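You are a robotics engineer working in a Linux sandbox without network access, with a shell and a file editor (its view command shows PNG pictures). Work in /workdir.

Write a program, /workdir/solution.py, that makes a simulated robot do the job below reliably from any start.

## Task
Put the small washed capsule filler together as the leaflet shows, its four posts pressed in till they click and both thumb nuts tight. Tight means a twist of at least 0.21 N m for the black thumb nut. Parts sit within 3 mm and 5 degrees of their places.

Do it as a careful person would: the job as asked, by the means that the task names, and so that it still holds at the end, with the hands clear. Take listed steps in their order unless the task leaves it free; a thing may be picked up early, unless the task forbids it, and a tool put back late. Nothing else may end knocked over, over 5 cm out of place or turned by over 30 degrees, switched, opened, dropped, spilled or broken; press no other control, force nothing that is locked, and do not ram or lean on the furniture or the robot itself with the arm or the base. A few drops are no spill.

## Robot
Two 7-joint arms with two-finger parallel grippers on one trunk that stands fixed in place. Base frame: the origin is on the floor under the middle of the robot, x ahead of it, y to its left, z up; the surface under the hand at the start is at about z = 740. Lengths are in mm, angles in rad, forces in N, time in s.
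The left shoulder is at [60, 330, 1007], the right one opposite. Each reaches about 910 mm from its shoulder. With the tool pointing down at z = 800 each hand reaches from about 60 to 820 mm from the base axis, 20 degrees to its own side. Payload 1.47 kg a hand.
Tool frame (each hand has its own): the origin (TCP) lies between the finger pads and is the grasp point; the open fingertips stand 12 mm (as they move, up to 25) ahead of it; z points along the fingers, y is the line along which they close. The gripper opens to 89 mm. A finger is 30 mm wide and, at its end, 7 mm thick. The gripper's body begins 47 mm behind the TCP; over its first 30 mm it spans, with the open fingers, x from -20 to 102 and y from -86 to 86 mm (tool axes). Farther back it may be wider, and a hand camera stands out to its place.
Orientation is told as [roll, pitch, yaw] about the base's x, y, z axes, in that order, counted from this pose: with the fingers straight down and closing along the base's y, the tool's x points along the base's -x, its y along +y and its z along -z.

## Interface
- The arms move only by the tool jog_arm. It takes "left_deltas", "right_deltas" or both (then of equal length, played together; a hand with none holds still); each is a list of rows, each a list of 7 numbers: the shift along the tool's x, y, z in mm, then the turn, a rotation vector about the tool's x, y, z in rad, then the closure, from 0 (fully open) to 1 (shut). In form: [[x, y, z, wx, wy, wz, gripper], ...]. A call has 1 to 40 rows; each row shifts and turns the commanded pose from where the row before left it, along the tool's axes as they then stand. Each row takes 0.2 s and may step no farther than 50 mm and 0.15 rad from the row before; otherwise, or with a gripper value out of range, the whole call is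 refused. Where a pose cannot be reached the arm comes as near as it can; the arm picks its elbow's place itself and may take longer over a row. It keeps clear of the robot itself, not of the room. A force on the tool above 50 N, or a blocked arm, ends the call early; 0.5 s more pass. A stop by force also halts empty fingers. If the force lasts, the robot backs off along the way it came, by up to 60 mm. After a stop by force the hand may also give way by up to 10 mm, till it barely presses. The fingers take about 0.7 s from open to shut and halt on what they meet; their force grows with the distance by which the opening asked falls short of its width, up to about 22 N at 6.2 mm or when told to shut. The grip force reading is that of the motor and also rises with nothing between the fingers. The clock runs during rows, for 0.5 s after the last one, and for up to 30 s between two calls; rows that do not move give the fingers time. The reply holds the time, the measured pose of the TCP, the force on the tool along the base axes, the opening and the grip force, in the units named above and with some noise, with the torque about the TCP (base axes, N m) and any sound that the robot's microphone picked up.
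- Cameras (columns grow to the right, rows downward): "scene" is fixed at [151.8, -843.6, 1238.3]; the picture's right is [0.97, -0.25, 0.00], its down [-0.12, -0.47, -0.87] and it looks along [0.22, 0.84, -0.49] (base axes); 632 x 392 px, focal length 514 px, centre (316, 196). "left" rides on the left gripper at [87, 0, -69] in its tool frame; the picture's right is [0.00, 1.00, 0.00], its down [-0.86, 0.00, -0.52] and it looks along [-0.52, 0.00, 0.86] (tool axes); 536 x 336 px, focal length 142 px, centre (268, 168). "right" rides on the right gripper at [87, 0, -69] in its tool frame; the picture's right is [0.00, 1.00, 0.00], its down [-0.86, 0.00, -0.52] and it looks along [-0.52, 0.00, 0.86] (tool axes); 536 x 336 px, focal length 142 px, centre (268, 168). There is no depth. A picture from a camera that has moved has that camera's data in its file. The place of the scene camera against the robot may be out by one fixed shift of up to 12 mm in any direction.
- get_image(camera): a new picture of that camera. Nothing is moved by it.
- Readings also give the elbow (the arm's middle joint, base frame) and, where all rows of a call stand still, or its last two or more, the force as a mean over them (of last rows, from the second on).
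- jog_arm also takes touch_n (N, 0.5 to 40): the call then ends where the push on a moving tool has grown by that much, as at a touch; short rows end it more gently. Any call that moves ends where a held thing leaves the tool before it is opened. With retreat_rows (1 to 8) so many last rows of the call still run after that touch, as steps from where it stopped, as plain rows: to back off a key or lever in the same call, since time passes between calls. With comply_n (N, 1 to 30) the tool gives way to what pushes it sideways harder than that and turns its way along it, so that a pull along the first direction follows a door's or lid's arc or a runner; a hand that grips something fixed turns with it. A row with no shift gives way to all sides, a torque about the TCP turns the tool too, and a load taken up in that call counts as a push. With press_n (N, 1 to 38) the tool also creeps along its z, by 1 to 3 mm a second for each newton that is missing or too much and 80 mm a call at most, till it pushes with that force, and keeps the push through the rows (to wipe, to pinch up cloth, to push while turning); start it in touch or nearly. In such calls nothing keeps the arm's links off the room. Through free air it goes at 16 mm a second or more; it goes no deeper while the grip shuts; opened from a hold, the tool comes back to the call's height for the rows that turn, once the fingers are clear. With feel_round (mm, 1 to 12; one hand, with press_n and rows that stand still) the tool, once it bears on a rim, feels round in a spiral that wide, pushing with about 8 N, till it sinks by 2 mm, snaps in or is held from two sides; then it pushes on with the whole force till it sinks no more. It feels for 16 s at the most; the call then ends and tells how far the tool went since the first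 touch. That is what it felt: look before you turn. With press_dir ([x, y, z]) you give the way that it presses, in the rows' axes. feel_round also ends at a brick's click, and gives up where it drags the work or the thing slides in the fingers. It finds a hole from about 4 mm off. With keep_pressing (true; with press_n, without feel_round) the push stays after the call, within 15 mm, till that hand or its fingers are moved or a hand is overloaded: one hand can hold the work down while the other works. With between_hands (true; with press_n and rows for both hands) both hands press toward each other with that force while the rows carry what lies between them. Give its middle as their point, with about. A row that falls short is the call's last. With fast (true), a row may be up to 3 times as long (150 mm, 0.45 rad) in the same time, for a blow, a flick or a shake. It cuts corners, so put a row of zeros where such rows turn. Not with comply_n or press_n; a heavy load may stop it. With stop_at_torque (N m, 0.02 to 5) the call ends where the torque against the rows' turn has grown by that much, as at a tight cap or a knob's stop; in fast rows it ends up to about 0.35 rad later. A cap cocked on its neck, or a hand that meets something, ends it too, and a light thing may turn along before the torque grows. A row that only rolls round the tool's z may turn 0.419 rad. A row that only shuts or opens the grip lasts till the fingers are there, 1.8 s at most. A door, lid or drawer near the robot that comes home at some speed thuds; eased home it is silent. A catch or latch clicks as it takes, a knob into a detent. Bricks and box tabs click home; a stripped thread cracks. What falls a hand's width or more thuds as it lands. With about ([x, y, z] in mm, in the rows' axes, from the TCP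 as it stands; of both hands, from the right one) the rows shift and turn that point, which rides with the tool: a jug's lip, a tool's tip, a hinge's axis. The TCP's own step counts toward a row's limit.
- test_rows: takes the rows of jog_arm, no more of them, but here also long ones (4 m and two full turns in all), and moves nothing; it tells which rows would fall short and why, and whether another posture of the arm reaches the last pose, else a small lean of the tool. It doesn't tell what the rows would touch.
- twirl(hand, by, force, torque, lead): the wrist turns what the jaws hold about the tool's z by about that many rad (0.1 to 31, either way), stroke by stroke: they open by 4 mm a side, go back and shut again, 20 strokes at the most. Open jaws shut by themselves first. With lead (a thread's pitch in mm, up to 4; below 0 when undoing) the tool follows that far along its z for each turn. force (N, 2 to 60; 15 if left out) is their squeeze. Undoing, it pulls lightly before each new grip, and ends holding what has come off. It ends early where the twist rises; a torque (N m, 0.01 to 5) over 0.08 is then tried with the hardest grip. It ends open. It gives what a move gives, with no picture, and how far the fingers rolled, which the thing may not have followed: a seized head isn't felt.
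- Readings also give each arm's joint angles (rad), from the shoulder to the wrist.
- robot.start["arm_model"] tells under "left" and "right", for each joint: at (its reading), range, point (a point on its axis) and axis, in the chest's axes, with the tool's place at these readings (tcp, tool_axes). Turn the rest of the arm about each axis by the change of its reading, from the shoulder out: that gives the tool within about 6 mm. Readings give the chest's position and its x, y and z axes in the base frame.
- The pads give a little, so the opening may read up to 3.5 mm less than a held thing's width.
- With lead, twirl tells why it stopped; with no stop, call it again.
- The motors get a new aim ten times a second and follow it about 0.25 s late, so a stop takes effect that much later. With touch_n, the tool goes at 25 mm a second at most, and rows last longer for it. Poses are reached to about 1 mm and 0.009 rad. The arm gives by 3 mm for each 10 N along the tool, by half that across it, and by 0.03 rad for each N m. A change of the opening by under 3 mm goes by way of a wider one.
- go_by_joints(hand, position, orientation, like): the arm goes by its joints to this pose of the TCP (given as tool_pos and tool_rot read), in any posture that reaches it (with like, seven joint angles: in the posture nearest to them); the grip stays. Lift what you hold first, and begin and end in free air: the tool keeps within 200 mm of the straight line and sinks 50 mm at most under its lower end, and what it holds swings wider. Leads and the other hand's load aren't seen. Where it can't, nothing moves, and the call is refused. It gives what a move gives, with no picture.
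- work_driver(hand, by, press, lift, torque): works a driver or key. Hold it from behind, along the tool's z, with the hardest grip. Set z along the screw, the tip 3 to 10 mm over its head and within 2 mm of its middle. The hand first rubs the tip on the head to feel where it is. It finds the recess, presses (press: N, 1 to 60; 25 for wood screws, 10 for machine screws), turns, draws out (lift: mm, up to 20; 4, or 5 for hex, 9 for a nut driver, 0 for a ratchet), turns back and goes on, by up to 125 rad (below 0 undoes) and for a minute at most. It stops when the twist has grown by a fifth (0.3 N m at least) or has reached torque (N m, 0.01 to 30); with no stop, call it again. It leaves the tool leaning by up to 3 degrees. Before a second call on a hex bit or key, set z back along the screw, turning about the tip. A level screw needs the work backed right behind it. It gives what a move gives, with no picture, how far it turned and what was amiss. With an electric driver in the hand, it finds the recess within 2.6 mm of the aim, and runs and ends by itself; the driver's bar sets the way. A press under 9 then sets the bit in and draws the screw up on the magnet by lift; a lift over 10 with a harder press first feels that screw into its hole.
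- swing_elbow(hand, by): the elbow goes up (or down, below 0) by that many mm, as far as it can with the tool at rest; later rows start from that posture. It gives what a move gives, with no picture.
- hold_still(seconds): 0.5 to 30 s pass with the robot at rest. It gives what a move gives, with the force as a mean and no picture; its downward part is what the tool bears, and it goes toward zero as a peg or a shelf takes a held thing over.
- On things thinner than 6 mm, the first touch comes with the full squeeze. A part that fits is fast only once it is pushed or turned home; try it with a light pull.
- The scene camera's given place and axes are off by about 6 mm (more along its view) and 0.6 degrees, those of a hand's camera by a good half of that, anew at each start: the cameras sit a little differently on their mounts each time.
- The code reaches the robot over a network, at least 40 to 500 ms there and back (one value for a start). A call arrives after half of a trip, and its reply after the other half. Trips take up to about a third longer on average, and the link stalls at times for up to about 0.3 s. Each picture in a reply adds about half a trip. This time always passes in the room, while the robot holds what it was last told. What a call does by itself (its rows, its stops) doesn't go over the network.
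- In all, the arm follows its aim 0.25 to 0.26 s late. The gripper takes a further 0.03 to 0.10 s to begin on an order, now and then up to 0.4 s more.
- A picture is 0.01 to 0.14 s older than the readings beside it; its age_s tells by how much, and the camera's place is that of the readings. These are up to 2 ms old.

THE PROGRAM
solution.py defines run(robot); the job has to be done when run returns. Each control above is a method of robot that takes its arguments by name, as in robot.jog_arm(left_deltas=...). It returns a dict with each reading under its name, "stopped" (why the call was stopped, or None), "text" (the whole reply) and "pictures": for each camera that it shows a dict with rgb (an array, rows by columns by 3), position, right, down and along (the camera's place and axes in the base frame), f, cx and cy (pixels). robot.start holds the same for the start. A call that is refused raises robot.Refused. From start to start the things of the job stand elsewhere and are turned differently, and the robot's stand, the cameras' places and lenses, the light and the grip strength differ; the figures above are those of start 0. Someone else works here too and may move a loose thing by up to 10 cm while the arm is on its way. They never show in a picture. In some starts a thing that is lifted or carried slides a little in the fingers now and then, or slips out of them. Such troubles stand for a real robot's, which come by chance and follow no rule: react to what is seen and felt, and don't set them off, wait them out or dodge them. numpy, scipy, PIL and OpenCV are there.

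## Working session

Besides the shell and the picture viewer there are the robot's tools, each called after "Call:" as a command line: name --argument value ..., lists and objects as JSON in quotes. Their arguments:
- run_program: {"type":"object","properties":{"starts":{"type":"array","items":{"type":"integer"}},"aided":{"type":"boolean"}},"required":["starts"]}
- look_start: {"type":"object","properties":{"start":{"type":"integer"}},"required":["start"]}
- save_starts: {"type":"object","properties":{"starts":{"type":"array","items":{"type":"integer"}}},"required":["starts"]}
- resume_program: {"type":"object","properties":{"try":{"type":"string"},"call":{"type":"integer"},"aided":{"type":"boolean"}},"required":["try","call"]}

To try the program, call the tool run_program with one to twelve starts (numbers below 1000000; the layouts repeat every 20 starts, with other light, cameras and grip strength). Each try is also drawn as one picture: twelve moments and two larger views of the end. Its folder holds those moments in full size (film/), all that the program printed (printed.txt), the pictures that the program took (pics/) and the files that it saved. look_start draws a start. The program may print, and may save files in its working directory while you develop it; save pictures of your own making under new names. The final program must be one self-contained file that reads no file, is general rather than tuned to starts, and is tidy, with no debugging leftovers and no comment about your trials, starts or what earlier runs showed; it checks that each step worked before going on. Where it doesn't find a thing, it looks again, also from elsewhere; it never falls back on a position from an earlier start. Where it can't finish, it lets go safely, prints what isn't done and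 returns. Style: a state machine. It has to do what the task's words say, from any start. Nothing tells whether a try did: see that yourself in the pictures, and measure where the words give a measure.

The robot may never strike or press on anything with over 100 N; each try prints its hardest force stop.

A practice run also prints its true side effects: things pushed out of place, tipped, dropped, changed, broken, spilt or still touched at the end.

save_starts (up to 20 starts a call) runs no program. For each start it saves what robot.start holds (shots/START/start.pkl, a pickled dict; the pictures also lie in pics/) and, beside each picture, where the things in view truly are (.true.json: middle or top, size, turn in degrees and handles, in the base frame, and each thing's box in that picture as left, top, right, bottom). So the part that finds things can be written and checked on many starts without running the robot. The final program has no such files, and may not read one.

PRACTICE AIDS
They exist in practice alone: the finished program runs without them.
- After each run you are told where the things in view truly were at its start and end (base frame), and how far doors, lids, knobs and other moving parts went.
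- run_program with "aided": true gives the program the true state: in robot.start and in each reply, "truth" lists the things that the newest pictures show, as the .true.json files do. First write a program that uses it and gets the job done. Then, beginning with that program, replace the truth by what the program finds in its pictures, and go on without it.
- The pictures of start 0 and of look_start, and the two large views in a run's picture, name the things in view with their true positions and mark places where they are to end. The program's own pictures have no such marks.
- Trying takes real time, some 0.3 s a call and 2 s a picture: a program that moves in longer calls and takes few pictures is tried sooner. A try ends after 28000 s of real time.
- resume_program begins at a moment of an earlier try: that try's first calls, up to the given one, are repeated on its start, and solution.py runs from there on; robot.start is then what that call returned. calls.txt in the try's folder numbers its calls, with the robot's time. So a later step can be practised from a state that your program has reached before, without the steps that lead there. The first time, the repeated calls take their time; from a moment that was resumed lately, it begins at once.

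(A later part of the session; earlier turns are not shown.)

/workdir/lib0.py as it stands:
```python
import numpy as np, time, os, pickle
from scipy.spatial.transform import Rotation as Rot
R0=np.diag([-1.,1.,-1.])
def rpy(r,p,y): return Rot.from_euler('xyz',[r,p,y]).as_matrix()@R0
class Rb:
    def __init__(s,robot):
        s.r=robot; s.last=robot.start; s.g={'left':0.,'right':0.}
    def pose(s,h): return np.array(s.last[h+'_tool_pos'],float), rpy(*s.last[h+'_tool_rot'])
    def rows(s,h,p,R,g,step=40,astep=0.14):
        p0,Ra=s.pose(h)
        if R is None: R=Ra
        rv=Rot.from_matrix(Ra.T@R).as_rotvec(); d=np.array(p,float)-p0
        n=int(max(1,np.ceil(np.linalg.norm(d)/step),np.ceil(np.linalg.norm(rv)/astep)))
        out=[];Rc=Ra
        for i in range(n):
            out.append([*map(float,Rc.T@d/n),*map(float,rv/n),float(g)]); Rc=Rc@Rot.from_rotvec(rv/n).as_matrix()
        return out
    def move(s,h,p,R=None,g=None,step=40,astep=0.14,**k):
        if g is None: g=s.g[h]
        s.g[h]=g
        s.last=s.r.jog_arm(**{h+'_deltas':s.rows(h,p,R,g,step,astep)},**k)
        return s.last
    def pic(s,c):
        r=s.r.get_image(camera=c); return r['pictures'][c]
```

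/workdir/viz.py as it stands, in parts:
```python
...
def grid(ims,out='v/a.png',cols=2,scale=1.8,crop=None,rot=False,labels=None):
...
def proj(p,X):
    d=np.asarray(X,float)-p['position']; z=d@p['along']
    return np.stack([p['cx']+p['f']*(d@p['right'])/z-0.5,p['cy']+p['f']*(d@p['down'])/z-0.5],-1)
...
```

View /workdir/v/a.png

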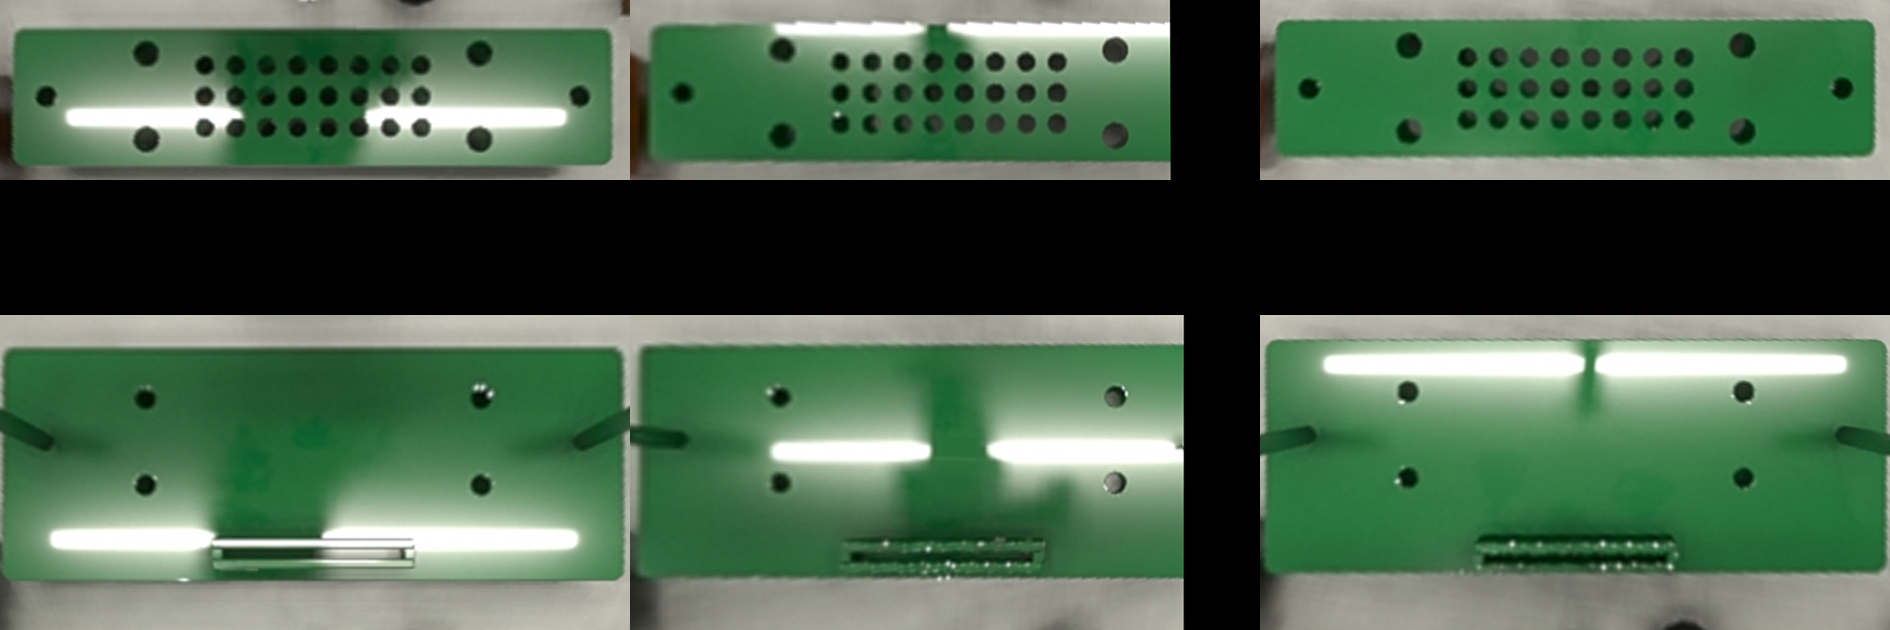

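```bash
cd /workdir; cat > fit0.py <<'E'
import numpy as np, cv2, pickle
from scipy.spatial.transform import Rotation as Rot
from scipy.optimize import least_squares
def rv(v): return Rot.from_rotvec(v).as_matrix()
class V:
    def __init__(s,p):
        s.p=p; s.rgb=p['rgb']; s.o=np.array(p['position'],float); A=np.stack([p['right'],p['down'],p['along']],1); u,_,w=np.linalg.svd(A); s.A=u@w
        s.img=cv2.GaussianBlur(p['rgb'].astype('float32'),(0,0),0.6)
        b=cv2.GaussianBlur(s.img,(0,0),0.8); gx=cv2.Sobel(b,-1,1,0)/8; gy=cv2.Sobel(b,-1,0,1)/8
        s.J=np.stack([(gx*gx).sum(2),(gx*gy).sum(2),(gy*gy).sum(2)],-1)
    def cam(s,m): return s.o+s.A@m[:3], s.A@rv(m[3:6])
    def proj(s,X,m):
        o,A=s.cam(m); d=(X-o)@A; xy=d[...,:2]/d[...,2:]
        if len(m)>6: xy=xy*(1+m[6]+m[7]*(xy**2).sum(-1,keepdims=True))
        return xy*s.p['f']+[s.p['cx']-.5,s.p['cy']-.5]
def samp(im,uv):
    sh=uv.shape[:-1]; u=uv.reshape(-1,sh[-1],2).astype('float32')
    return cv2.remap(im,u[...,0],u[...,1],cv2.INTER_CUBIC).reshape(*sh,-1)
def circ(c,r,n=12):
    a=np.arange(n)*2*np.pi/n
    return np.array(c)+r*np.stack([np.cos(a),np.sin(a),0*a],1),np.stack([-np.sin(a),np.cos(a),0*a],1)
def normals(v,X,T,m):
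    uv=v.proj(X,m); t=v.proj(X+.3*T,m)-uv; t/=np.linalg.norm(t,axis=-1,keepdims=True); return uv,np.stack([t[...,1],-t[...,0]],-1)
def edges(v,X,T,m,reach):
    uv,n=normals(v,X,T,m); s=np.arange(-reach-1,reach+1.01,.25)
    pr=samp(v.img,uv[:,None]+s[None,:,None]*n[:,None]); g=np.linalg.norm(pr[:,4:]-pr[:,:-4],axis=2); s=s[2:-2]
    k=np.clip(np.argmax(g*np.exp(-.5*(s/reach)**2),1),1,len(s)-2); i=np.arange(len(k))
    for _ in range(2): k=np.clip(k+(g[i,k+1]>g[i,k])-(g[i,k-1]>g[i,k]).astype(int),1,len(s)-2)
    a,b,c=g[i,k-1],g[i,k],g[i,k+1]; off=s[k]+.25*np.clip(.5*(a-c)/(a-2*b+c-1e-6),-1,1)
    ok=(b>8)&(b>=a)&(b>=c)&(uv[:,0]>4)&(uv[:,0]<531)&(uv[:,1]>4)&(uv[:,1]<200)
    return uv+off[:,None]*n,n,ok*np.minimum(b/30,1)
def coarse(v,X,T,m,r=10,zs=(-9,-6,-3,0,3,6,9)):
    uv,n=normals(v,X,T,m); g=np.arange(-r,r+.1,1.); D=np.array([[a,b,c] for a in g for b in g for c in zs])
    J=samp(v.J,v.proj(X[None]+D[:,None],m)); q=np.sqrt(np.maximum(J[...,0]*n[:,0]**2+2*J[...,1]*n[:,0]*n[:,1]+J[...,2]*n[:,1]**2,0))
    sc=(q/(q+10)).mean(1); return D[np.argmax(sc)],sc.max()
E
python - <<'E'
from fit0 import *
P=pickle.load(open('runs/005_start0/P.pkl','rb'))
def model(g):
    L=[circ(((j-1)*g[0],(i-3.5)*g[0],0),g[1]) for i in range(8) for j in range(3)]+[circ((a*g[2],b*g[3],0),g[4],16) for a in(-1,1) for b in (-1,1)]+[circ((0,b*g[5],0),g[6],16) for b in (-1,1)]
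    return np.concatenate([l[0] for l in L]),np.concatenate([l[1] for l in L])
g0=np.array([13,3.8,18,70,5.3,112,4.3]); out={}
for hand,idx in (('left',range(9)),('right',range(27,36))):
  for nm in (6,8):
    vs=[V(P[i]) for i in idx]; m=np.zeros(nm); X,T=model(g0); c=np.array([285,10,776.])
    D=[coarse(v,X+c,T,m)[0] for v in vs]
    E=[edges(v,X+c+d,T,m,2) for v,d in zip(vs,D)]
    x=np.r_[m,c,0,g0]
    def W(x):
        X,T=model(x[nm+4:]); R=rv([0,0,x[nm+3]]); return X@R.T+x[nm:nm+3],T@R.T
    def res(x):
        X,T=W(x); return np.concatenate([((v.proj(X,x[:nm])-e[0])*e[1]).sum(1)*e[2] for v,e in zip(vs,E)])
    for it in range(3):
        x=least_squares(res,x,loss='cauchy',f_scale=.3,x_scale='jac').x; X,T=W(x); E=[edges(v,X,T,x[:nm],1.5) for v in vs]
    r=res(x); print(hand,np.round(x[:3],2),np.round(x[3:nm],4),np.round(x[nm:],2),'med',np.round([np.median(abs(a[a!=0])) for a in r.reshape(9,-1)],2))
    if nm==6: out[hand]=x[:6]
pickle.dump(out,open('mount0.pkl','wb'))
E
```

```text
left [-0.4  -1.37  9.24] [-0.0028  0.0013 -0.004 ] [284.17  10.49 776.17   0.    13.04   3.86  18.02  70.2    5.3  112.29
   4.29] med [0.11 0.13 0.15 0.15 0.12 0.15 0.13 0.17 0.15]
left [-0.37 -0.87  8.97] [-0.0038  0.0013 -0.0049 -0.0111 -0.0037] [2.8417e+02 1.0500e+01 7.7628e+02 1.0000e-02 1.3200e+01 3.9100e+00
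 1.8250e+01 7.1070e+01 5.3700e+00 1.1391e+02 4.3200e+00] med [0.11 0.12 0.15 0.15 0.13 0.14 0.13 0.16 0.14]
right [ 1.33 -2.44 -3.96] [-0.005   0.0039 -0.0015] [283.97   9.45 775.38   0.    13.11   3.93  18.15  70.61   5.38 112.99
   4.35] med [0.1  0.12 0.12 0.13 0.15 0.11 0.11 0.13 0.11]
right [ 1.25 -2.01 -3.93] [-0.0049  0.0044 -0.0015 -0.0079 -0.0013] [283.96   9.44 775.5    0.    13.21   3.95  18.27  71.09   5.4  113.8
   4.38] med [0.1  0.1  0.11 0.13 0.13 0.11 0.1  0.13 0.11]
```

```bash
cd /workdir; python - <<'E'
from fit0 import *
np.set_printoptions(suppress=True,linewidth=200)
P=pickle.load(open('runs/005_start0/P.pkl','rb')); M=pickle.load(open('mount0.pkl','rb'))
def model(g):
    L=[circ(((j-1)*g[0],(i-3.5)*g[0],0),g[1]) for i in range(8) for j in range(3)]+[circ((a*g[2],b*g[3],0),g[4],16) for a in(-1,1) for b in (-1,1)]+[circ((0,b*g[5],0),g[6],16) for b in (-1,1)]
    return np.concatenate([l[0] for l in L]),np.concatenate([l[1] for l in L])
X0,T0=model([13,3.9,18,70,5.3,112,4.3])
for hand,idx in (('left',range(9)),('right',range(27,36))):
  for nm in (8,6):
    vs=[V(P[i]) for i in idx]; x=np.r_[M[hand],[0]*(nm-6),284.2,10,776,0,0,0]
    def W(x): R=rv(x[3:6]); return X0@R.T+x[:3],T0@R.T
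    def res(x,vs,E):
        X,T=W(x[nm:]); return np.concatenate([((v.proj(X,x[:nm])-e[0])*e[1]).sum(1)*e[2] for v,e in zip(vs,E)])
    for it in range(3):
        X,T=W(x[nm:]); E=[edges(v,X,T,x[:nm],1.5) for v in vs]; x=least_squares(res,x,loss='cauchy',f_scale=.3,x_scale='jac',args=(vs,E)).x
    print(hand,np.round(x[:3],2),np.round(x[3:nm],4),np.round(x[nm:nm+3],2),np.round(x[nm+3:],4))
    for v,e in zip(vs,E):
        if nm==8: break
        y=least_squares(lambda y:res(np.r_[x[:nm],y],[v],[e]),x[nm:],loss='cauchy',f_scale=.3,x_scale='jac'); d=y.x-x[nm:]
        print('   ',np.round(d[:3],2),np.round(d[3:],4),np.round(np.median(abs(y.fun[y.fun!=0])),2), np.round(v.A.T@(v.p['tool'][0]-v.o),1))
    M[hand+str(nm)]=x[:nm]
pickle.dump(M,open('mount0.pkl','wb'))
E
```

```text
left [-0.46 -1.8  10.27] [-0.0048  0.0013 -0.003  -0.005  -0.0009] [284.17  10.48 776.22] [0.0019 0.0027 0.0037]
left [-0.48 -1.75  9.58] [-0.0043  0.0014 -0.003 ] [284.17  10.47 776.15] [0.0018 0.0026 0.0037]
    [-0.11  0.09  0.01] [-0.002  -0.0096 -0.0001] 0.09 [ -0.5  39.  104.9]
    [ 0.02  0.05 -0.12] [ 0.0001 -0.005  -0.0004] 0.13 [ -0.5  39.  104.6]
    [ 0.08 -0.14  0.17] [-0.0009  0.004  -0.0016] 0.12 [ -0.6  38.4 104.5]
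    [ 0.1  -0.15  0.07] [ 0.0009 -0.0016  0.    ] 0.11 [ -0.8  37.9 104.5]
    [ 0.09  0.07 -0.14] [-0.0012  0.015  -0.0009] 0.16 [ -0.6  37.5 104.7]
    [ 0.04 -0.14  0.07] [-0.0004  0.0023  0.0007] 0.12 [ -0.3  37.5 104.1]
    [-0.14  0.11  0.04] [-0.0018  0.0008  0.0004] 0.08 [  0.3  37.3 104.3]
    [-0.03 -0.04 -0.1 ] [ 0.0009 -0.0001 -0.001 ] 0.15 [ -0.5  38.  104. ]
    [0.12 0.16 0.02] [-0.0018 -0.0031 -0.0009] 0.12 [ -0.8  38.3 104.6]
right [ 1.29 -2.87 -2.05] [-0.0053  0.0044 -0.0029 -0.0037  0.0011] [283.97   9.45 775.43] [-0.0006  0.003   0.0035]
right [ 1.29 -2.94 -2.49] [-0.0054  0.0046 -0.0033] [283.98   9.45 775.38] [-0.0004  0.0032  0.004 ]
    [ 0.08 -0.   -0.06] [-0.0007 -0.0064 -0.0003] 0.09 [  0.7  39.3 104.1]
    [ 0.02 -0.06 -0.19] [-0.      0.0012 -0.0004] 0.11 [  0.9  39.3 103.8]
    [0.01 0.03 0.14] [ 0.002  -0.0031  0.0003] 0.11 [  0.9  39.1 103.2]
    [-0.09  0.09  0.23] [0.0011 0.0037 0.0003] 0.11 [  0.9  38.  103.6]
    [ 0.07 -0.02  0.14] [-0.0016  0.0081  0.0003] 0.15 [  0.8  37.5 103.9]
    [0.06 0.14 0.15] [ 0.0004  0.0009 -0.0003] 0.1 [  0.5  37.7 103.4]
    [-0.04 -0.11  0.09] [ 0.0018  0.0043 -0.0005] 0.09 [ -0.6  37.6 103.2]
    [-0.    0.03  0.25] [ 0.0037  0.0031 -0.0003] 0.12 [  1.   38.1 103.3]
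    [ 0.03  0.03 -0.17] [-0.0006 -0.0021 -0.0001] 0.11 [  1.   39.  104.1]
```

```bash
cd /workdir; python - <<'E'
from fit0 import *
np.set_printoptions(suppress=True,linewidth=200)
P=pickle.load(open('runs/005_start0/P.pkl','rb'))
v=V(pickle.load(open('shots/0/start.pkl','rb'))['pictures']['left'])
a=np.arctan2(.5165,.8563); C=np.array([[0,1,0],[-np.cos(a),0,-np.sin(a)],[-np.sin(a),0,np.cos(a)]]).T
for i in list(range(0,57,2)):
    p=P[i]; v=V(p); t,R=p['tool']; Rc=v.A@C.T
    print(p['hand'][0],np.round(t),np.round(v.o-Rc@[87,0,-69]-t,1),np.round(Rc.T@(v.o-t),1),np.round(Rot.from_matrix(Rc@R.T).as_rotvec(),4))
E
```

```text
l [328.   9. 872.] [-0.6  0.5  0.7] [ 87.6   0.5 -69.7] [ 0.0002 -0.0001  0.0009]
l [337.  19. 877.] [-0.1  0.4  0.8] [ 86.9   0.6 -69.6] [ 0.     -0.0005  0.0012]
l [251.  80. 874.] [-0.9  1.1  0.7] [ 86.2   0.6 -70.2] [ 0.0004  0.0007 -0.0002]
l [241.  17. 873.] [-1.1  0.4  1. ] [ 85.8  -0.3 -70. ] [ 0.0006  0.0019 -0.0002]
l [300.  18. 875.] [-0.4  0.7  0.8] [ 86.8   0.8 -69.8] [-0.0002 -0.0014  0.0003]
l [501.  10. 874.] [-0.1  0.3  0.5] [ 87.3   0.3 -69.5] [ 0.0011 -0.0006 -0.0002]
l [430.  51. 876.] [-0.7  0.4  0.6] [ 86.6   0.7 -69.6] [0.0003 0.0011 0.0002]
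l [404.  41. 877.] [-0.8  0.5  0.9] [ 86.1   0.3 -69.9] [0.0003 0.0012 0.0003]
l [430.  32. 875.] [-0.5  0.7  0.6] [ 86.2   0.5 -69.5] [0.0014 0.0003 0.0003]
l [316. 234. 872.] [-0.4  0.3  0.6] [ 87.4   0.3 -69.6] [ 0.0012  0.0002 -0.0005]
l [305. 266. 874.] [-0.5  0.6  0.8] [ 87.    0.8 -69.8] [ 0.     -0.0003  0.0004]
l [376. 278. 876.] [-0.3  0.6  0.9] [ 86.4   0.3 -69.9] [ 0.0018  0.0006 -0.0001]
l [579. 310. 874.] [-0.2  0.4  0.6] [ 87.2   0.4 -69.6] [-0.0002  0.0005  0.    ]
l [564. 340. 874.] [-0.4  0.7  0.8] [ 86.8   0.8 -69.8] [0.0007 0.0009 0.0008]
r [357.   9. 874.] [-0.4 -0.9 -0.4] [ 87.3  -0.9 -68.5] [-0.0004 -0.      0.0006]
r [283. -35. 872.] [-0.9 -1.   0.1] [ 86.   -0.9 -69.1] [0.0009 0.002  0.0005]
r [255. -32. 877.] [-1.1 -0.9 -0.1] [ 85.7  -0.5 -69.1] [-0.0001  0.0027  0.0012]
r [285. -16. 875.] [-1.  -1.1  0. ] [ 86.   -1.  -68.8] [ 0.0003  0.0018 -0.    ]
r [471.  11. 878.] [-0.7 -0.7 -0. ] [ 87.7  -0.7 -69. ] [0.0006 0.0004 0.0007]
r [483.   4. 874.] [-0.6 -0.7 -0. ] [ 86.9  -0.9 -68.7] [-0.0011 -0.0003 -0.0003]
r [392. -61. 875.] [-1.1 -0.9 -0.5] [ 86.   -1.1 -69.1] [-0.0017  0.0017 -0.0004]
r [389.   5. 876.] [-1.2 -0.6 -0.1] [ 85.7   0.4 -68.9] [ 0.0014  0.0006 -0.0003]
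r [440.   4. 875.] [-0.7 -0.6 -0.2] [ 87.4  -0.9 -68.9] [-0.0004  0.0014 -0.0001]
r [ 343. -411.  873.] [-0.8 -1.   0.2] [ 86.   -0.8 -69.2] [-0.0015  0.0005  0.0009]
r [ 364. -407.  876.] [-0.6 -1.   0. ] [ 86.5  -1.1 -69. ] [-0.001  -0.0006  0.0003]
r [ 511. -255.  874.] [-0.7 -1.   0. ] [ 86.   -0.8 -69. ] [-0.0014 -0.0002  0.0006]
r [ 533. -251.  876.] [-0.8 -0.8 -0.3] [ 86.8  -1.1 -68.7] [-0.0006  0.0008 -0.0005]
r [ 343. -263.  877.] [-1.2 -1.2 -0.2] [ 85.8  -1.1 -68.8] [-0.0001  0.0015 -0.0004]
r [ 372. -255.  875.] [-0.7 -1.  -0.1] [ 86.5  -1.2 -68.9] [-0.     -0.0006 -0.0007]
```

```bash
cd /workdir
python - <<'E'
from fit0 import *
from viz import grid
np.set_printoptions(suppress=True,linewidth=200)
P=pickle.load(open('runs/005_start0/P.pkl','rb')); M=pickle.load(open('mount0.pkl','rb'))
OFF={'left':np.array([-.83,.47,.15]),'right':np.array([-1.02,-.55,-.62])}
def view(p):
    v=V(p); h=p.get('hand','left'); v.o,v.A=v.cam(M[h+'6']); v.o=v.o-OFF[h]; return v
Z=np.zeros(6)
def fit(name,idx,model,x,reach=(3,2,1.5,1.5)):
    vs=[view(P[i]) for i in idx]; x=np.array(x,float)
    for r in reach:
        X,T=model(x); E=[edges(v,X,T,Z,r) for v in vs]
        x=least_squares(lambda x:np.concatenate([((v.proj(model(x)[0],Z)-e[0])*e[1]).sum(1)*e[2] for v,e in zip(vs,E)]),x,loss='cauchy',f_scale=.3).x
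    print(name,np.round(x,2)); return x
def cat(L,x): 
    R=rv([0,0,x[3]]); return np.concatenate([l[0] for l in L])@R.T+x[:3],np.concatenate([l[1] for l in L])@R.T
def line(a,b,n=12):
    a,b=np.array(a,float),np.array(b,float); return a+np.linspace(.1,.9,n)[:,None]*(b-a),np.tile((b-a)/np.linalg.norm(b-a),(n,1))
def rect(x0,x1,y0,y1,z): return [line((x0,y0,z),(x1,y0,z)),line((x1,y0,z),(x1,y1,z)),line((x1,y1,z),(x0,y1,z)),line((x0,y1,z),(x0,y0,z))]
base=list(range(9,18))+list(range(36,45))
fit('base holes',base,lambda x:cat([circ((a*x[4],b*x[5],0),x[6],16) for a in(-1,1) for b in (-1,1)],x),[446,10,766,0,18,70,4])
x=fit('base rect',base,lambda x:cat(rect(x[4],x[5],-x[6],x[6],0),np.r_[445,x[1:4]]),[445,10,766,0,-58,38,130])
fit('mid',range(18,21),lambda x:cat([circ(((j-1)*13,(i-3.5)*13,0),x[4]) for i in range(8) for j in range(3)]+[circ((a*18,b*70,0),x[5],16) for a in(-1,1) for b in (-1,1)]+rect(-x[6],x[6],-x[7],x[7],0),x),[275,235,772,0,4,5.3,29,82])
fit('cap',range(21,24),lambda x:cat([circ(((j-1)*13,(i-3.5)*13,0),x[4]) for i in range(8) for j in range(3)]+[circ((a*18,b*70,0),x[5],16) for a in(-1,1) for b in (-1,1)]+rect(-x[6],x[6],-x[7],x[7],0),x),[377,235,774,0,4,5.3,29,82])
def crop(i,c,half,s=5):
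    v=view(P[i]); u=v.proj(np.array(c,float),Z); x0,y0=int(u[0]-half[0]),int(u[1]-half[1])
    a=np.pad(P[i]['rgb'],((200,200),(200,200),(0,0)))[y0+200:y0+200+2*half[1],x0+200:x0+200+2*half[0]]; return a
grid([crop(i,(345,-215,800),(90,60)) for i in (53,54,55,56)]+[crop(i,(510,-215,770),(90,60)) for i in (49,51)]+[crop(i,(400,10,770),(90,60)) for i in (10,13)]+[crop(i,(537,313,760),(90,60)) for i in (25,)],cols=3,scale=3.4)
E
```

```text
base holes [445.04  10.15 769.28   0.    17.99  70.16   4.14]
base rect [445.    10.13 769.42   0.   -57.76  39.78 129.92]
mid [274.92 235.06 771.92   0.     4.03   5.38  29.17  82.07]
cap [376.93 235.13 773.56   0.     4.1    5.37  28.94  82.2 ]
```

View /workdir/v/a.png

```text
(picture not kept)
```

```bash
cd /workdir
cat > solution.py <<'E'
import sys; sys.path.insert(0,'/workdir')
from lib0 import *
def run(robot):
    b=Rb(robot); P={}
    def shot(h,tag):
        b.last=robot.hold_still(seconds=0.5)
        p=b.pic(h); p['tool']=b.pose(h); p['hand']=h; p['other']=b.pose('left'); P[tag]=p
    def cam(c,yaw,pitch):
        R=Rot.from_euler('z',yaw).as_matrix()@rpy(0,pitch,0); p=np.array(c,float)-R@np.array([87,0,-69.])
        b.move('right',p,R); r=b.move('right',p,R); print(np.round(p),r['right_tool_pos'],r['stopped'])
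    b.move('left',[420,180,1000],rpy(0,0,1.57))
    cam([420,-60,1050],1.0,0); cam([420,-60,1040],1.57,-1.3)
    for g in (0,0.3,0.7,1):
        b.move('left',[420,180,1000],rpy(0,0,3.14 if 0 else 1.57),g); shot('right',f'yz{g}')
    b.move('left',[420,180,1000],rpy(0,0,0),0); shot('right','xz0')
    b.move('left',[420,180,1000],rpy(0,0,0),1); shot('right','xz1')
    b.move('left',[330,450,1050],rpy(0,0,0),0)
    cam([400,-100,1000],0,0)
    cam([290,10,900],0,-0.7); shot('right','a')
    cam([290,10,850],0,-0.7); shot('right','b')
    cam([330,-90,850],0,-0.7); shot('right','c')
    cam([330,-90,950],0,-0.7); cam([240,-215,950],0,-0.8)
    cam([240,-215,860],0,-0.9); shot('right','d')
    cam([240,-215,960],0,-0.9); cam([400,-190,960],0,-0.7); cam([400,-190,880],0,-0.3); shot('right','e')
    pickle.dump(P,open('P.pkl','wb'))
E
```

```text
(no output)
```

Call:
run_program --starts '[0]'

```text
start 0: the program ran to its end; ended at 63 s after 54 calls; force stops 0; side effects: none; picture: runs/006_start0/film.png
truly, at the start (base frame, mm): coil spring middle [447.0, -358.0, 750.0], turned -159.0 degrees; coil spring middle [452.0, -269.0, 762.0], turned 39.0 degrees; coil spring middle [574.0, -269.0, 750.0], turned -166.0 degrees; coil spring middle [344.0, 12.0, 762.0], turned -73.0 degrees; ejector plate middle [537.0, 313.0, 760.0], turned -17.0 degrees; long hole plate middle [285.0, 10.0, 770.0], turned -90.0 degrees; small middle plate middle [275.0, 235.0, 768.0], turned -90.0 degrees; small capping plate middle [377.0, 235.0, 769.0], turned -90.0 degrees; small guard frame middle [344.0, -374.0, 752.0], turned -135.0 degrees; steel washer middle [447.0, -155.0, 761.0], turned -90.0 degrees; steel washer middle [447.0, -195.0, 761.0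], turned -90.0 degrees; small blue tamper middle [510.0, -215.0, 770.0], turned -90.0 degrees; white scraper card middle [525.0, 10.0, 779.0], turned -90.0 degrees; guide post middle [345.0, -155.0, 795.0], turned -90.0 degrees; guide post middle [345.0, -195.0, 795.0], turned -90.0 degrees; guide post middle [345.0, -235.0, 795.0], turned -90.0 degrees
truly, at the end (base frame, mm): coil spring middle [447.0, -358.0, 750.0], turned -159.0 degrees; coil spring middle [452.0, -269.0, 762.0], turned 39.0 degrees; coil spring middle [574.0, -269.0, 750.0], turned -166.0 degrees; coil spring middle [344.0, 12.0, 762.0], turned -73.0 degrees; ejector plate middle [537.0, 313.0, 760.0], turned -17.0 degrees; long hole plate middle [285.0, 10.0, 770.0], turned -90.0 degrees; small middle plate middle [275.0, 235.0, 768.0], turned -90.0 degrees; small capping plate middle [377.0, 235.0, 769.0], turned -90.0 degrees; small guard frame middle [344.0, -374.0, 752.0], turned -135.0 degrees; steel washer middle [447.0, -155.0, 761.0], turned -90.0 degrees; steel washer middle [447.0, -195.0, 761.0], turned -90.0 degrees; small blue tamper middle [510.0, -215.0, 770.0], turned -90.0 degrees; white scraper card middle [525.0, 10.0, 779.0], turned -90.0 degrees; guide post middle [345.0, -155.0, 795.0], turned -90.0 degrees; guide post middle [345.0, -195.0, 795.0], turned -90.0 degrees; guide post middle [345.0, -235.0, 795.0], turned -90.0 degrees
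[467.  13. 981.] [466.5, 13.2, 981.6] None
[ 420.   30. 1105.] [427.8, 26.8, 1079.6] None
[ 487. -100.  931.] [486.7, -100.1, 930.2] None
[401.  10. 903.] [401.2, 11.8, 903.5] None
[401.  10. 853.] [401.3, 10.9, 854.0] None
[441. -90. 853.] [440.6, -89.1, 853.6] None
[441. -90. 953.] [441.2, -90.8, 952.6] None
[ 350. -215.  964.] [352.3, -214.9, 964.8] None
[ 348. -215.  885.] [350.1, -216.6, 884.3] None
[ 348. -215.  985.] [349.2, -215.4, 984.7] None
[ 511. -190.  963.] [511.3, -189.7, 963.4] None
[ 504. -190.  840.] [502.8, -189.3, 839.5] None
```

```bash
cd /workdir; cat >> viz.py <<'E'
def plane(p,o,a,b,ra,rb,res=0.4,gamma=1.0,step=10):
    A=np.arange(*ra,res);B=np.arange(*rb,res); X=np.array(o,float)+A[None,:,None]*np.array(a,float)+B[::-1,None,None]*np.array(b,float)
    uv=proj(p,X).astype('float32'); im=cv2.remap(p['rgb'],uv[...,0],uv[...,1],cv2.INTER_CUBIC); im=(255*(im/255.)**gamma).astype('uint8')
    im=Image.fromarray(im); d=ImageDraw.Draw(im)
    for x in range(int(np.ceil(ra[0]/step))*step,ra[1],step):
        for y in range(int(np.ceil(rb[0]/step))*step,rb[1],step):
            u,v=(x-ra[0])/res,(rb[1]-y)/res-1; d.rectangle([u,v,u+1,v+1],fill=(255,0,255))
            if x==int(np.ceil(ra[0]/step))*step and y%(2*step)==0: d.text((u+2,v-5),str(y),fill=(255,0,0))
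            if y==int(np.ceil(rb[0]/step))*step and x%(2*step)==0: d.text((u-6,v-12),str(x),fill=(255,0,0))
    return im
def fixed(p,M,h):
    from scipy.spatial.transform import Rotation as Rot
    OFF={'left':np.array([-.83,.47,.15]),'right':np.array([-1.02,-.55,-.62])}
    A=np.stack([p['right'],p['down'],p['along']],1); m=M[h+'6']; q=dict(p); q['position']=p['position']+A@m[:3]-OFF[h]
    q['right'],q['down'],q['along']=(A@Rot.from_rotvec(m[3:]).as_matrix()).T; return q
E
python - <<'E'
from viz import *
P=pickle.load(open('runs/006_start0/P.pkl','rb')); M=pickle.load(open('mount0.pkl','rb'))
P={k:fixed(p,M,'right') for k,p in P.items()}
L=[]
for k in ('yz0','yz0.3','yz0.7','yz1'):
    t,R=P[k]['other']; L.append(plane(P[k],t,R[:,1],-R[:,2],(-100,100),(-35,130),0.42,.6))
t,R=P['xz1']['other']; L.append(plane(P['xz1'],t,R[:,0],-R[:,2],(-70,130),(-35,130),0.42,.6))
L.append(Image.fromarray(P['yz0']['rgb']).rotate(180).crop((30,0,506,336)))
grid(L,cols=3,scale=1)
E
```

```text
(no output)
```

View /workdir/v/a.png

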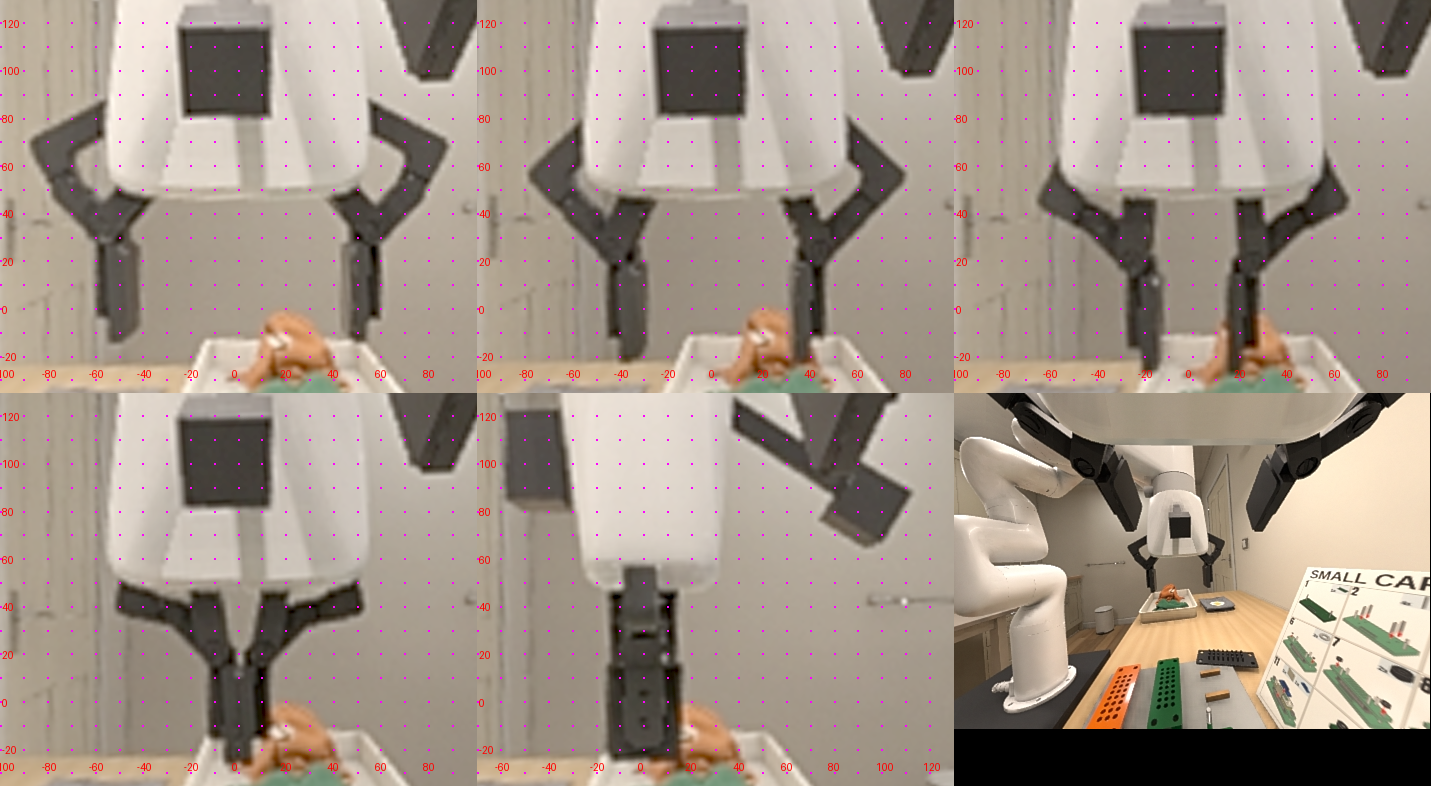

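```bash
cd /workdir
python - <<'E'
from viz import *
P=pickle.load(open('runs/006_start0/P.pkl','rb')); M=pickle.load(open('mount0.pkl','rb'))
P={k:fixed(p,M,'right') for k,p in P.items()}
Y=[0,-1,0];Z=[0,0,1]
L=[plane(P['c'],(445,0,0),Y,Z,(60,220),(740,850),0.26),plane(P['d'],(345,0,0),Y,Z,(135,295),(740,850),0.26),plane(P['b'],(525,0,0),Y,Z,(-90,70),(740,850),0.26),
plane(P['a'],(445,10,777),Y,[1,0,0],(-80,80),(-80,30),0.26),plane(P['e'],(445,10,752),Y,[1,0,0],(140,350),(-45,110),0.36)]
L.append(Image.fromarray(P['b']['rgb']).rotate(180).crop((118,110,418,320)).resize((615,430)))
grid(L,cols=3,scale=1)
E
```

```text
(no output)
```

View /workdir/v/a.png

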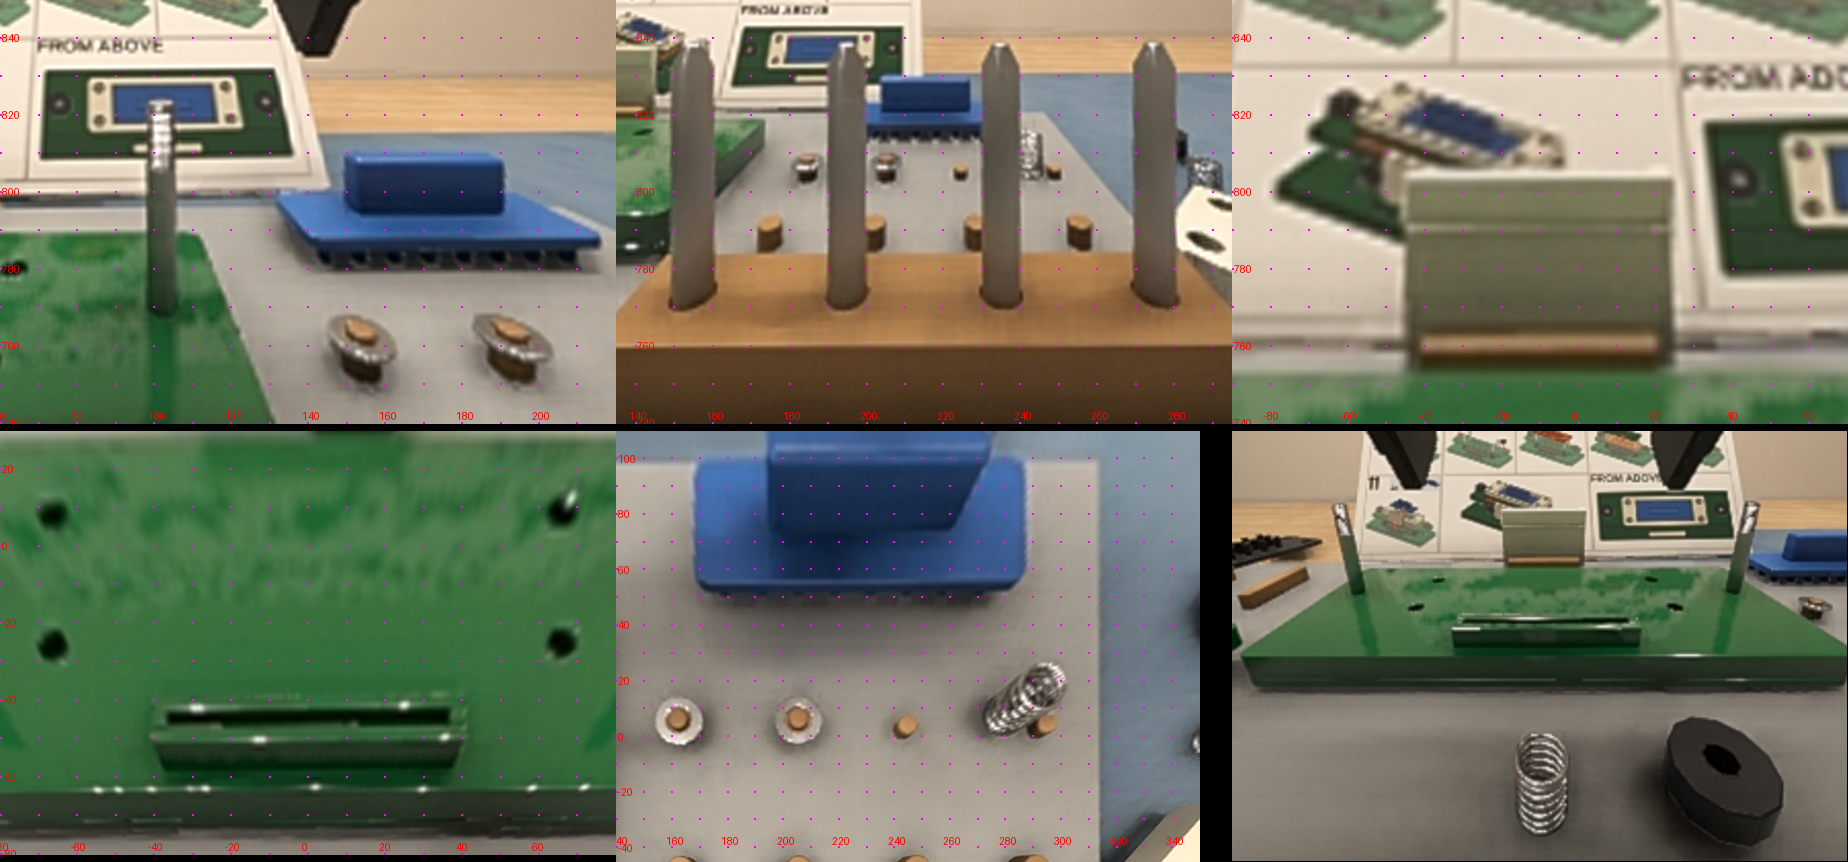

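```bash
cd /workdir
cat > lib1.py <<'E'
from lib0 import *
np.set_printoptions(suppress=True,linewidth=200)
def tip(w): return 12+np.sqrt(55**2-(35.5-(89-w)/2)**2)-42
def G(w): return float(np.clip(1-w/89,0,1))
class X(Rb):
    def __init__(s,robot): super().__init__(robot); s.P={}
    def say(s,h,tag):
        r=s.last; ex={k:v for k,v in r.items() if not k.startswith(('left','right','chest','text','pictures','time','arm_model','truth')) and v}
        print(tag,r[h+'_tool_pos'],r[h+'_tool_rot'],'F',r[h+'_force'],'M',r[h+'_moment'],'w',r[h+'_grip_width'],r[h+'_gripper_force'],ex or '')
    def go(s,h,p,R=None,g=None,tol=None):
        s.move(h,p,R,g)
        if tol:
            for i in range(6):
                e=np.array(p)-s.pose(h)[0]
                if np.linalg.norm(e[:2])<tol and abs(e[2])<max(tol,.7): break
                s.move(h,s.pose(h)[0]+e*(1 if i==0 else .7),R if i==0 else None)
    def rel(s,h,d,step=5,g=None,**k):
        if g is None: g=s.g[h]
        s.g[h]=g; R=s.pose(h)[1]; d=R.T@np.array(d,float); n=int(max(1,np.ceil(np.linalg.norm(d)/step)))
        s.last=s.r.jog_arm(**{h+'_deltas':[[*map(float,d/n),0,0,0,g]]*n},**k)
    def still(s,h,n=3,g=None,**k):
        if g is None: g=s.g[h]
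        s.g[h]=g; s.last=s.r.jog_arm(**{h+'_deltas':[[0,0,0,0,0,0,g]]*n},**k)
    def shot(s,h,tag):
        p=s.pic(h); p['tool']=s.pose(h if h!='scene' else 'right'); p['hand']=h; s.P[tag]=p; pickle.dump(s.P,open('P.pkl','wb'))
E
cat > solution.py <<'E'
import sys; sys.path.insert(0,'/workdir')
from lib1 import *
def run(robot):
    b=X(robot); h='right'; b.move('left',[330,450,1050],rpy(0,0,0)); R=rpy(0,0,-0.3)
    for i,(sx,sy,ex) in enumerate([(463,80,0),(427,80,1.0),(463,-60,2),(427,-60,3)]):
        y=-155-40*i
        b.go(h,[345,y,900],R,G(28)); b.go(h,[345,y,866],R,tol=.6); b.rel(h,[0,0,-30]); b.say(h,'at')
        b.still(h,1,g=1); b.say(h,'shut'); t=b.pose(h)[0]; off=np.array([345,y,752])-t
        b.rel(h,[0,0,30],3); b.say(h,'lift'); b.rel(h,[0,0,70],20)
        tg=np.array([sx+ex,sy,770])-off
        b.go(h,tg+[0,0,85],R); b.go(h,tg+[0,0,20],R); b.shot(h,f'h{i}'); b.go(h,tg+[0,0,3],R,tol=.4); b.shot(h,f'p{i}'); b.say(h,'over')
        z0=tg[2]
        b.rel(h,[0,0,-22],1,touch_n=5); b.say(h,f'touch depth {z0-b.pose(h)[0][2]:.1f}')
        if z0-b.pose(h)[0][2]<3:
            b.still(h,2,press_n=10,feel_round=4); b.say(h,f'feel depth {z0-b.pose(h)[0][2]:.1f}'); print(b.last['text'].split('\n')[-3:])
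        for F in (12,20,28,36):
            b.still(h,5,press_n=F); b.say(h,f'press {F} depth {z0-b.pose(h)[0][2]:.1f}')
            if 'click' in b.last['text']: break
        b.shot(h,f'q{i}')
        b.still(h,1,g=G(24)); b.say(h,'open'); b.rel(h,[0,0,70],10)
    b.go(h,[480,10,900],R); b.shot(h,'end')
E
```

```text
(no output)
```

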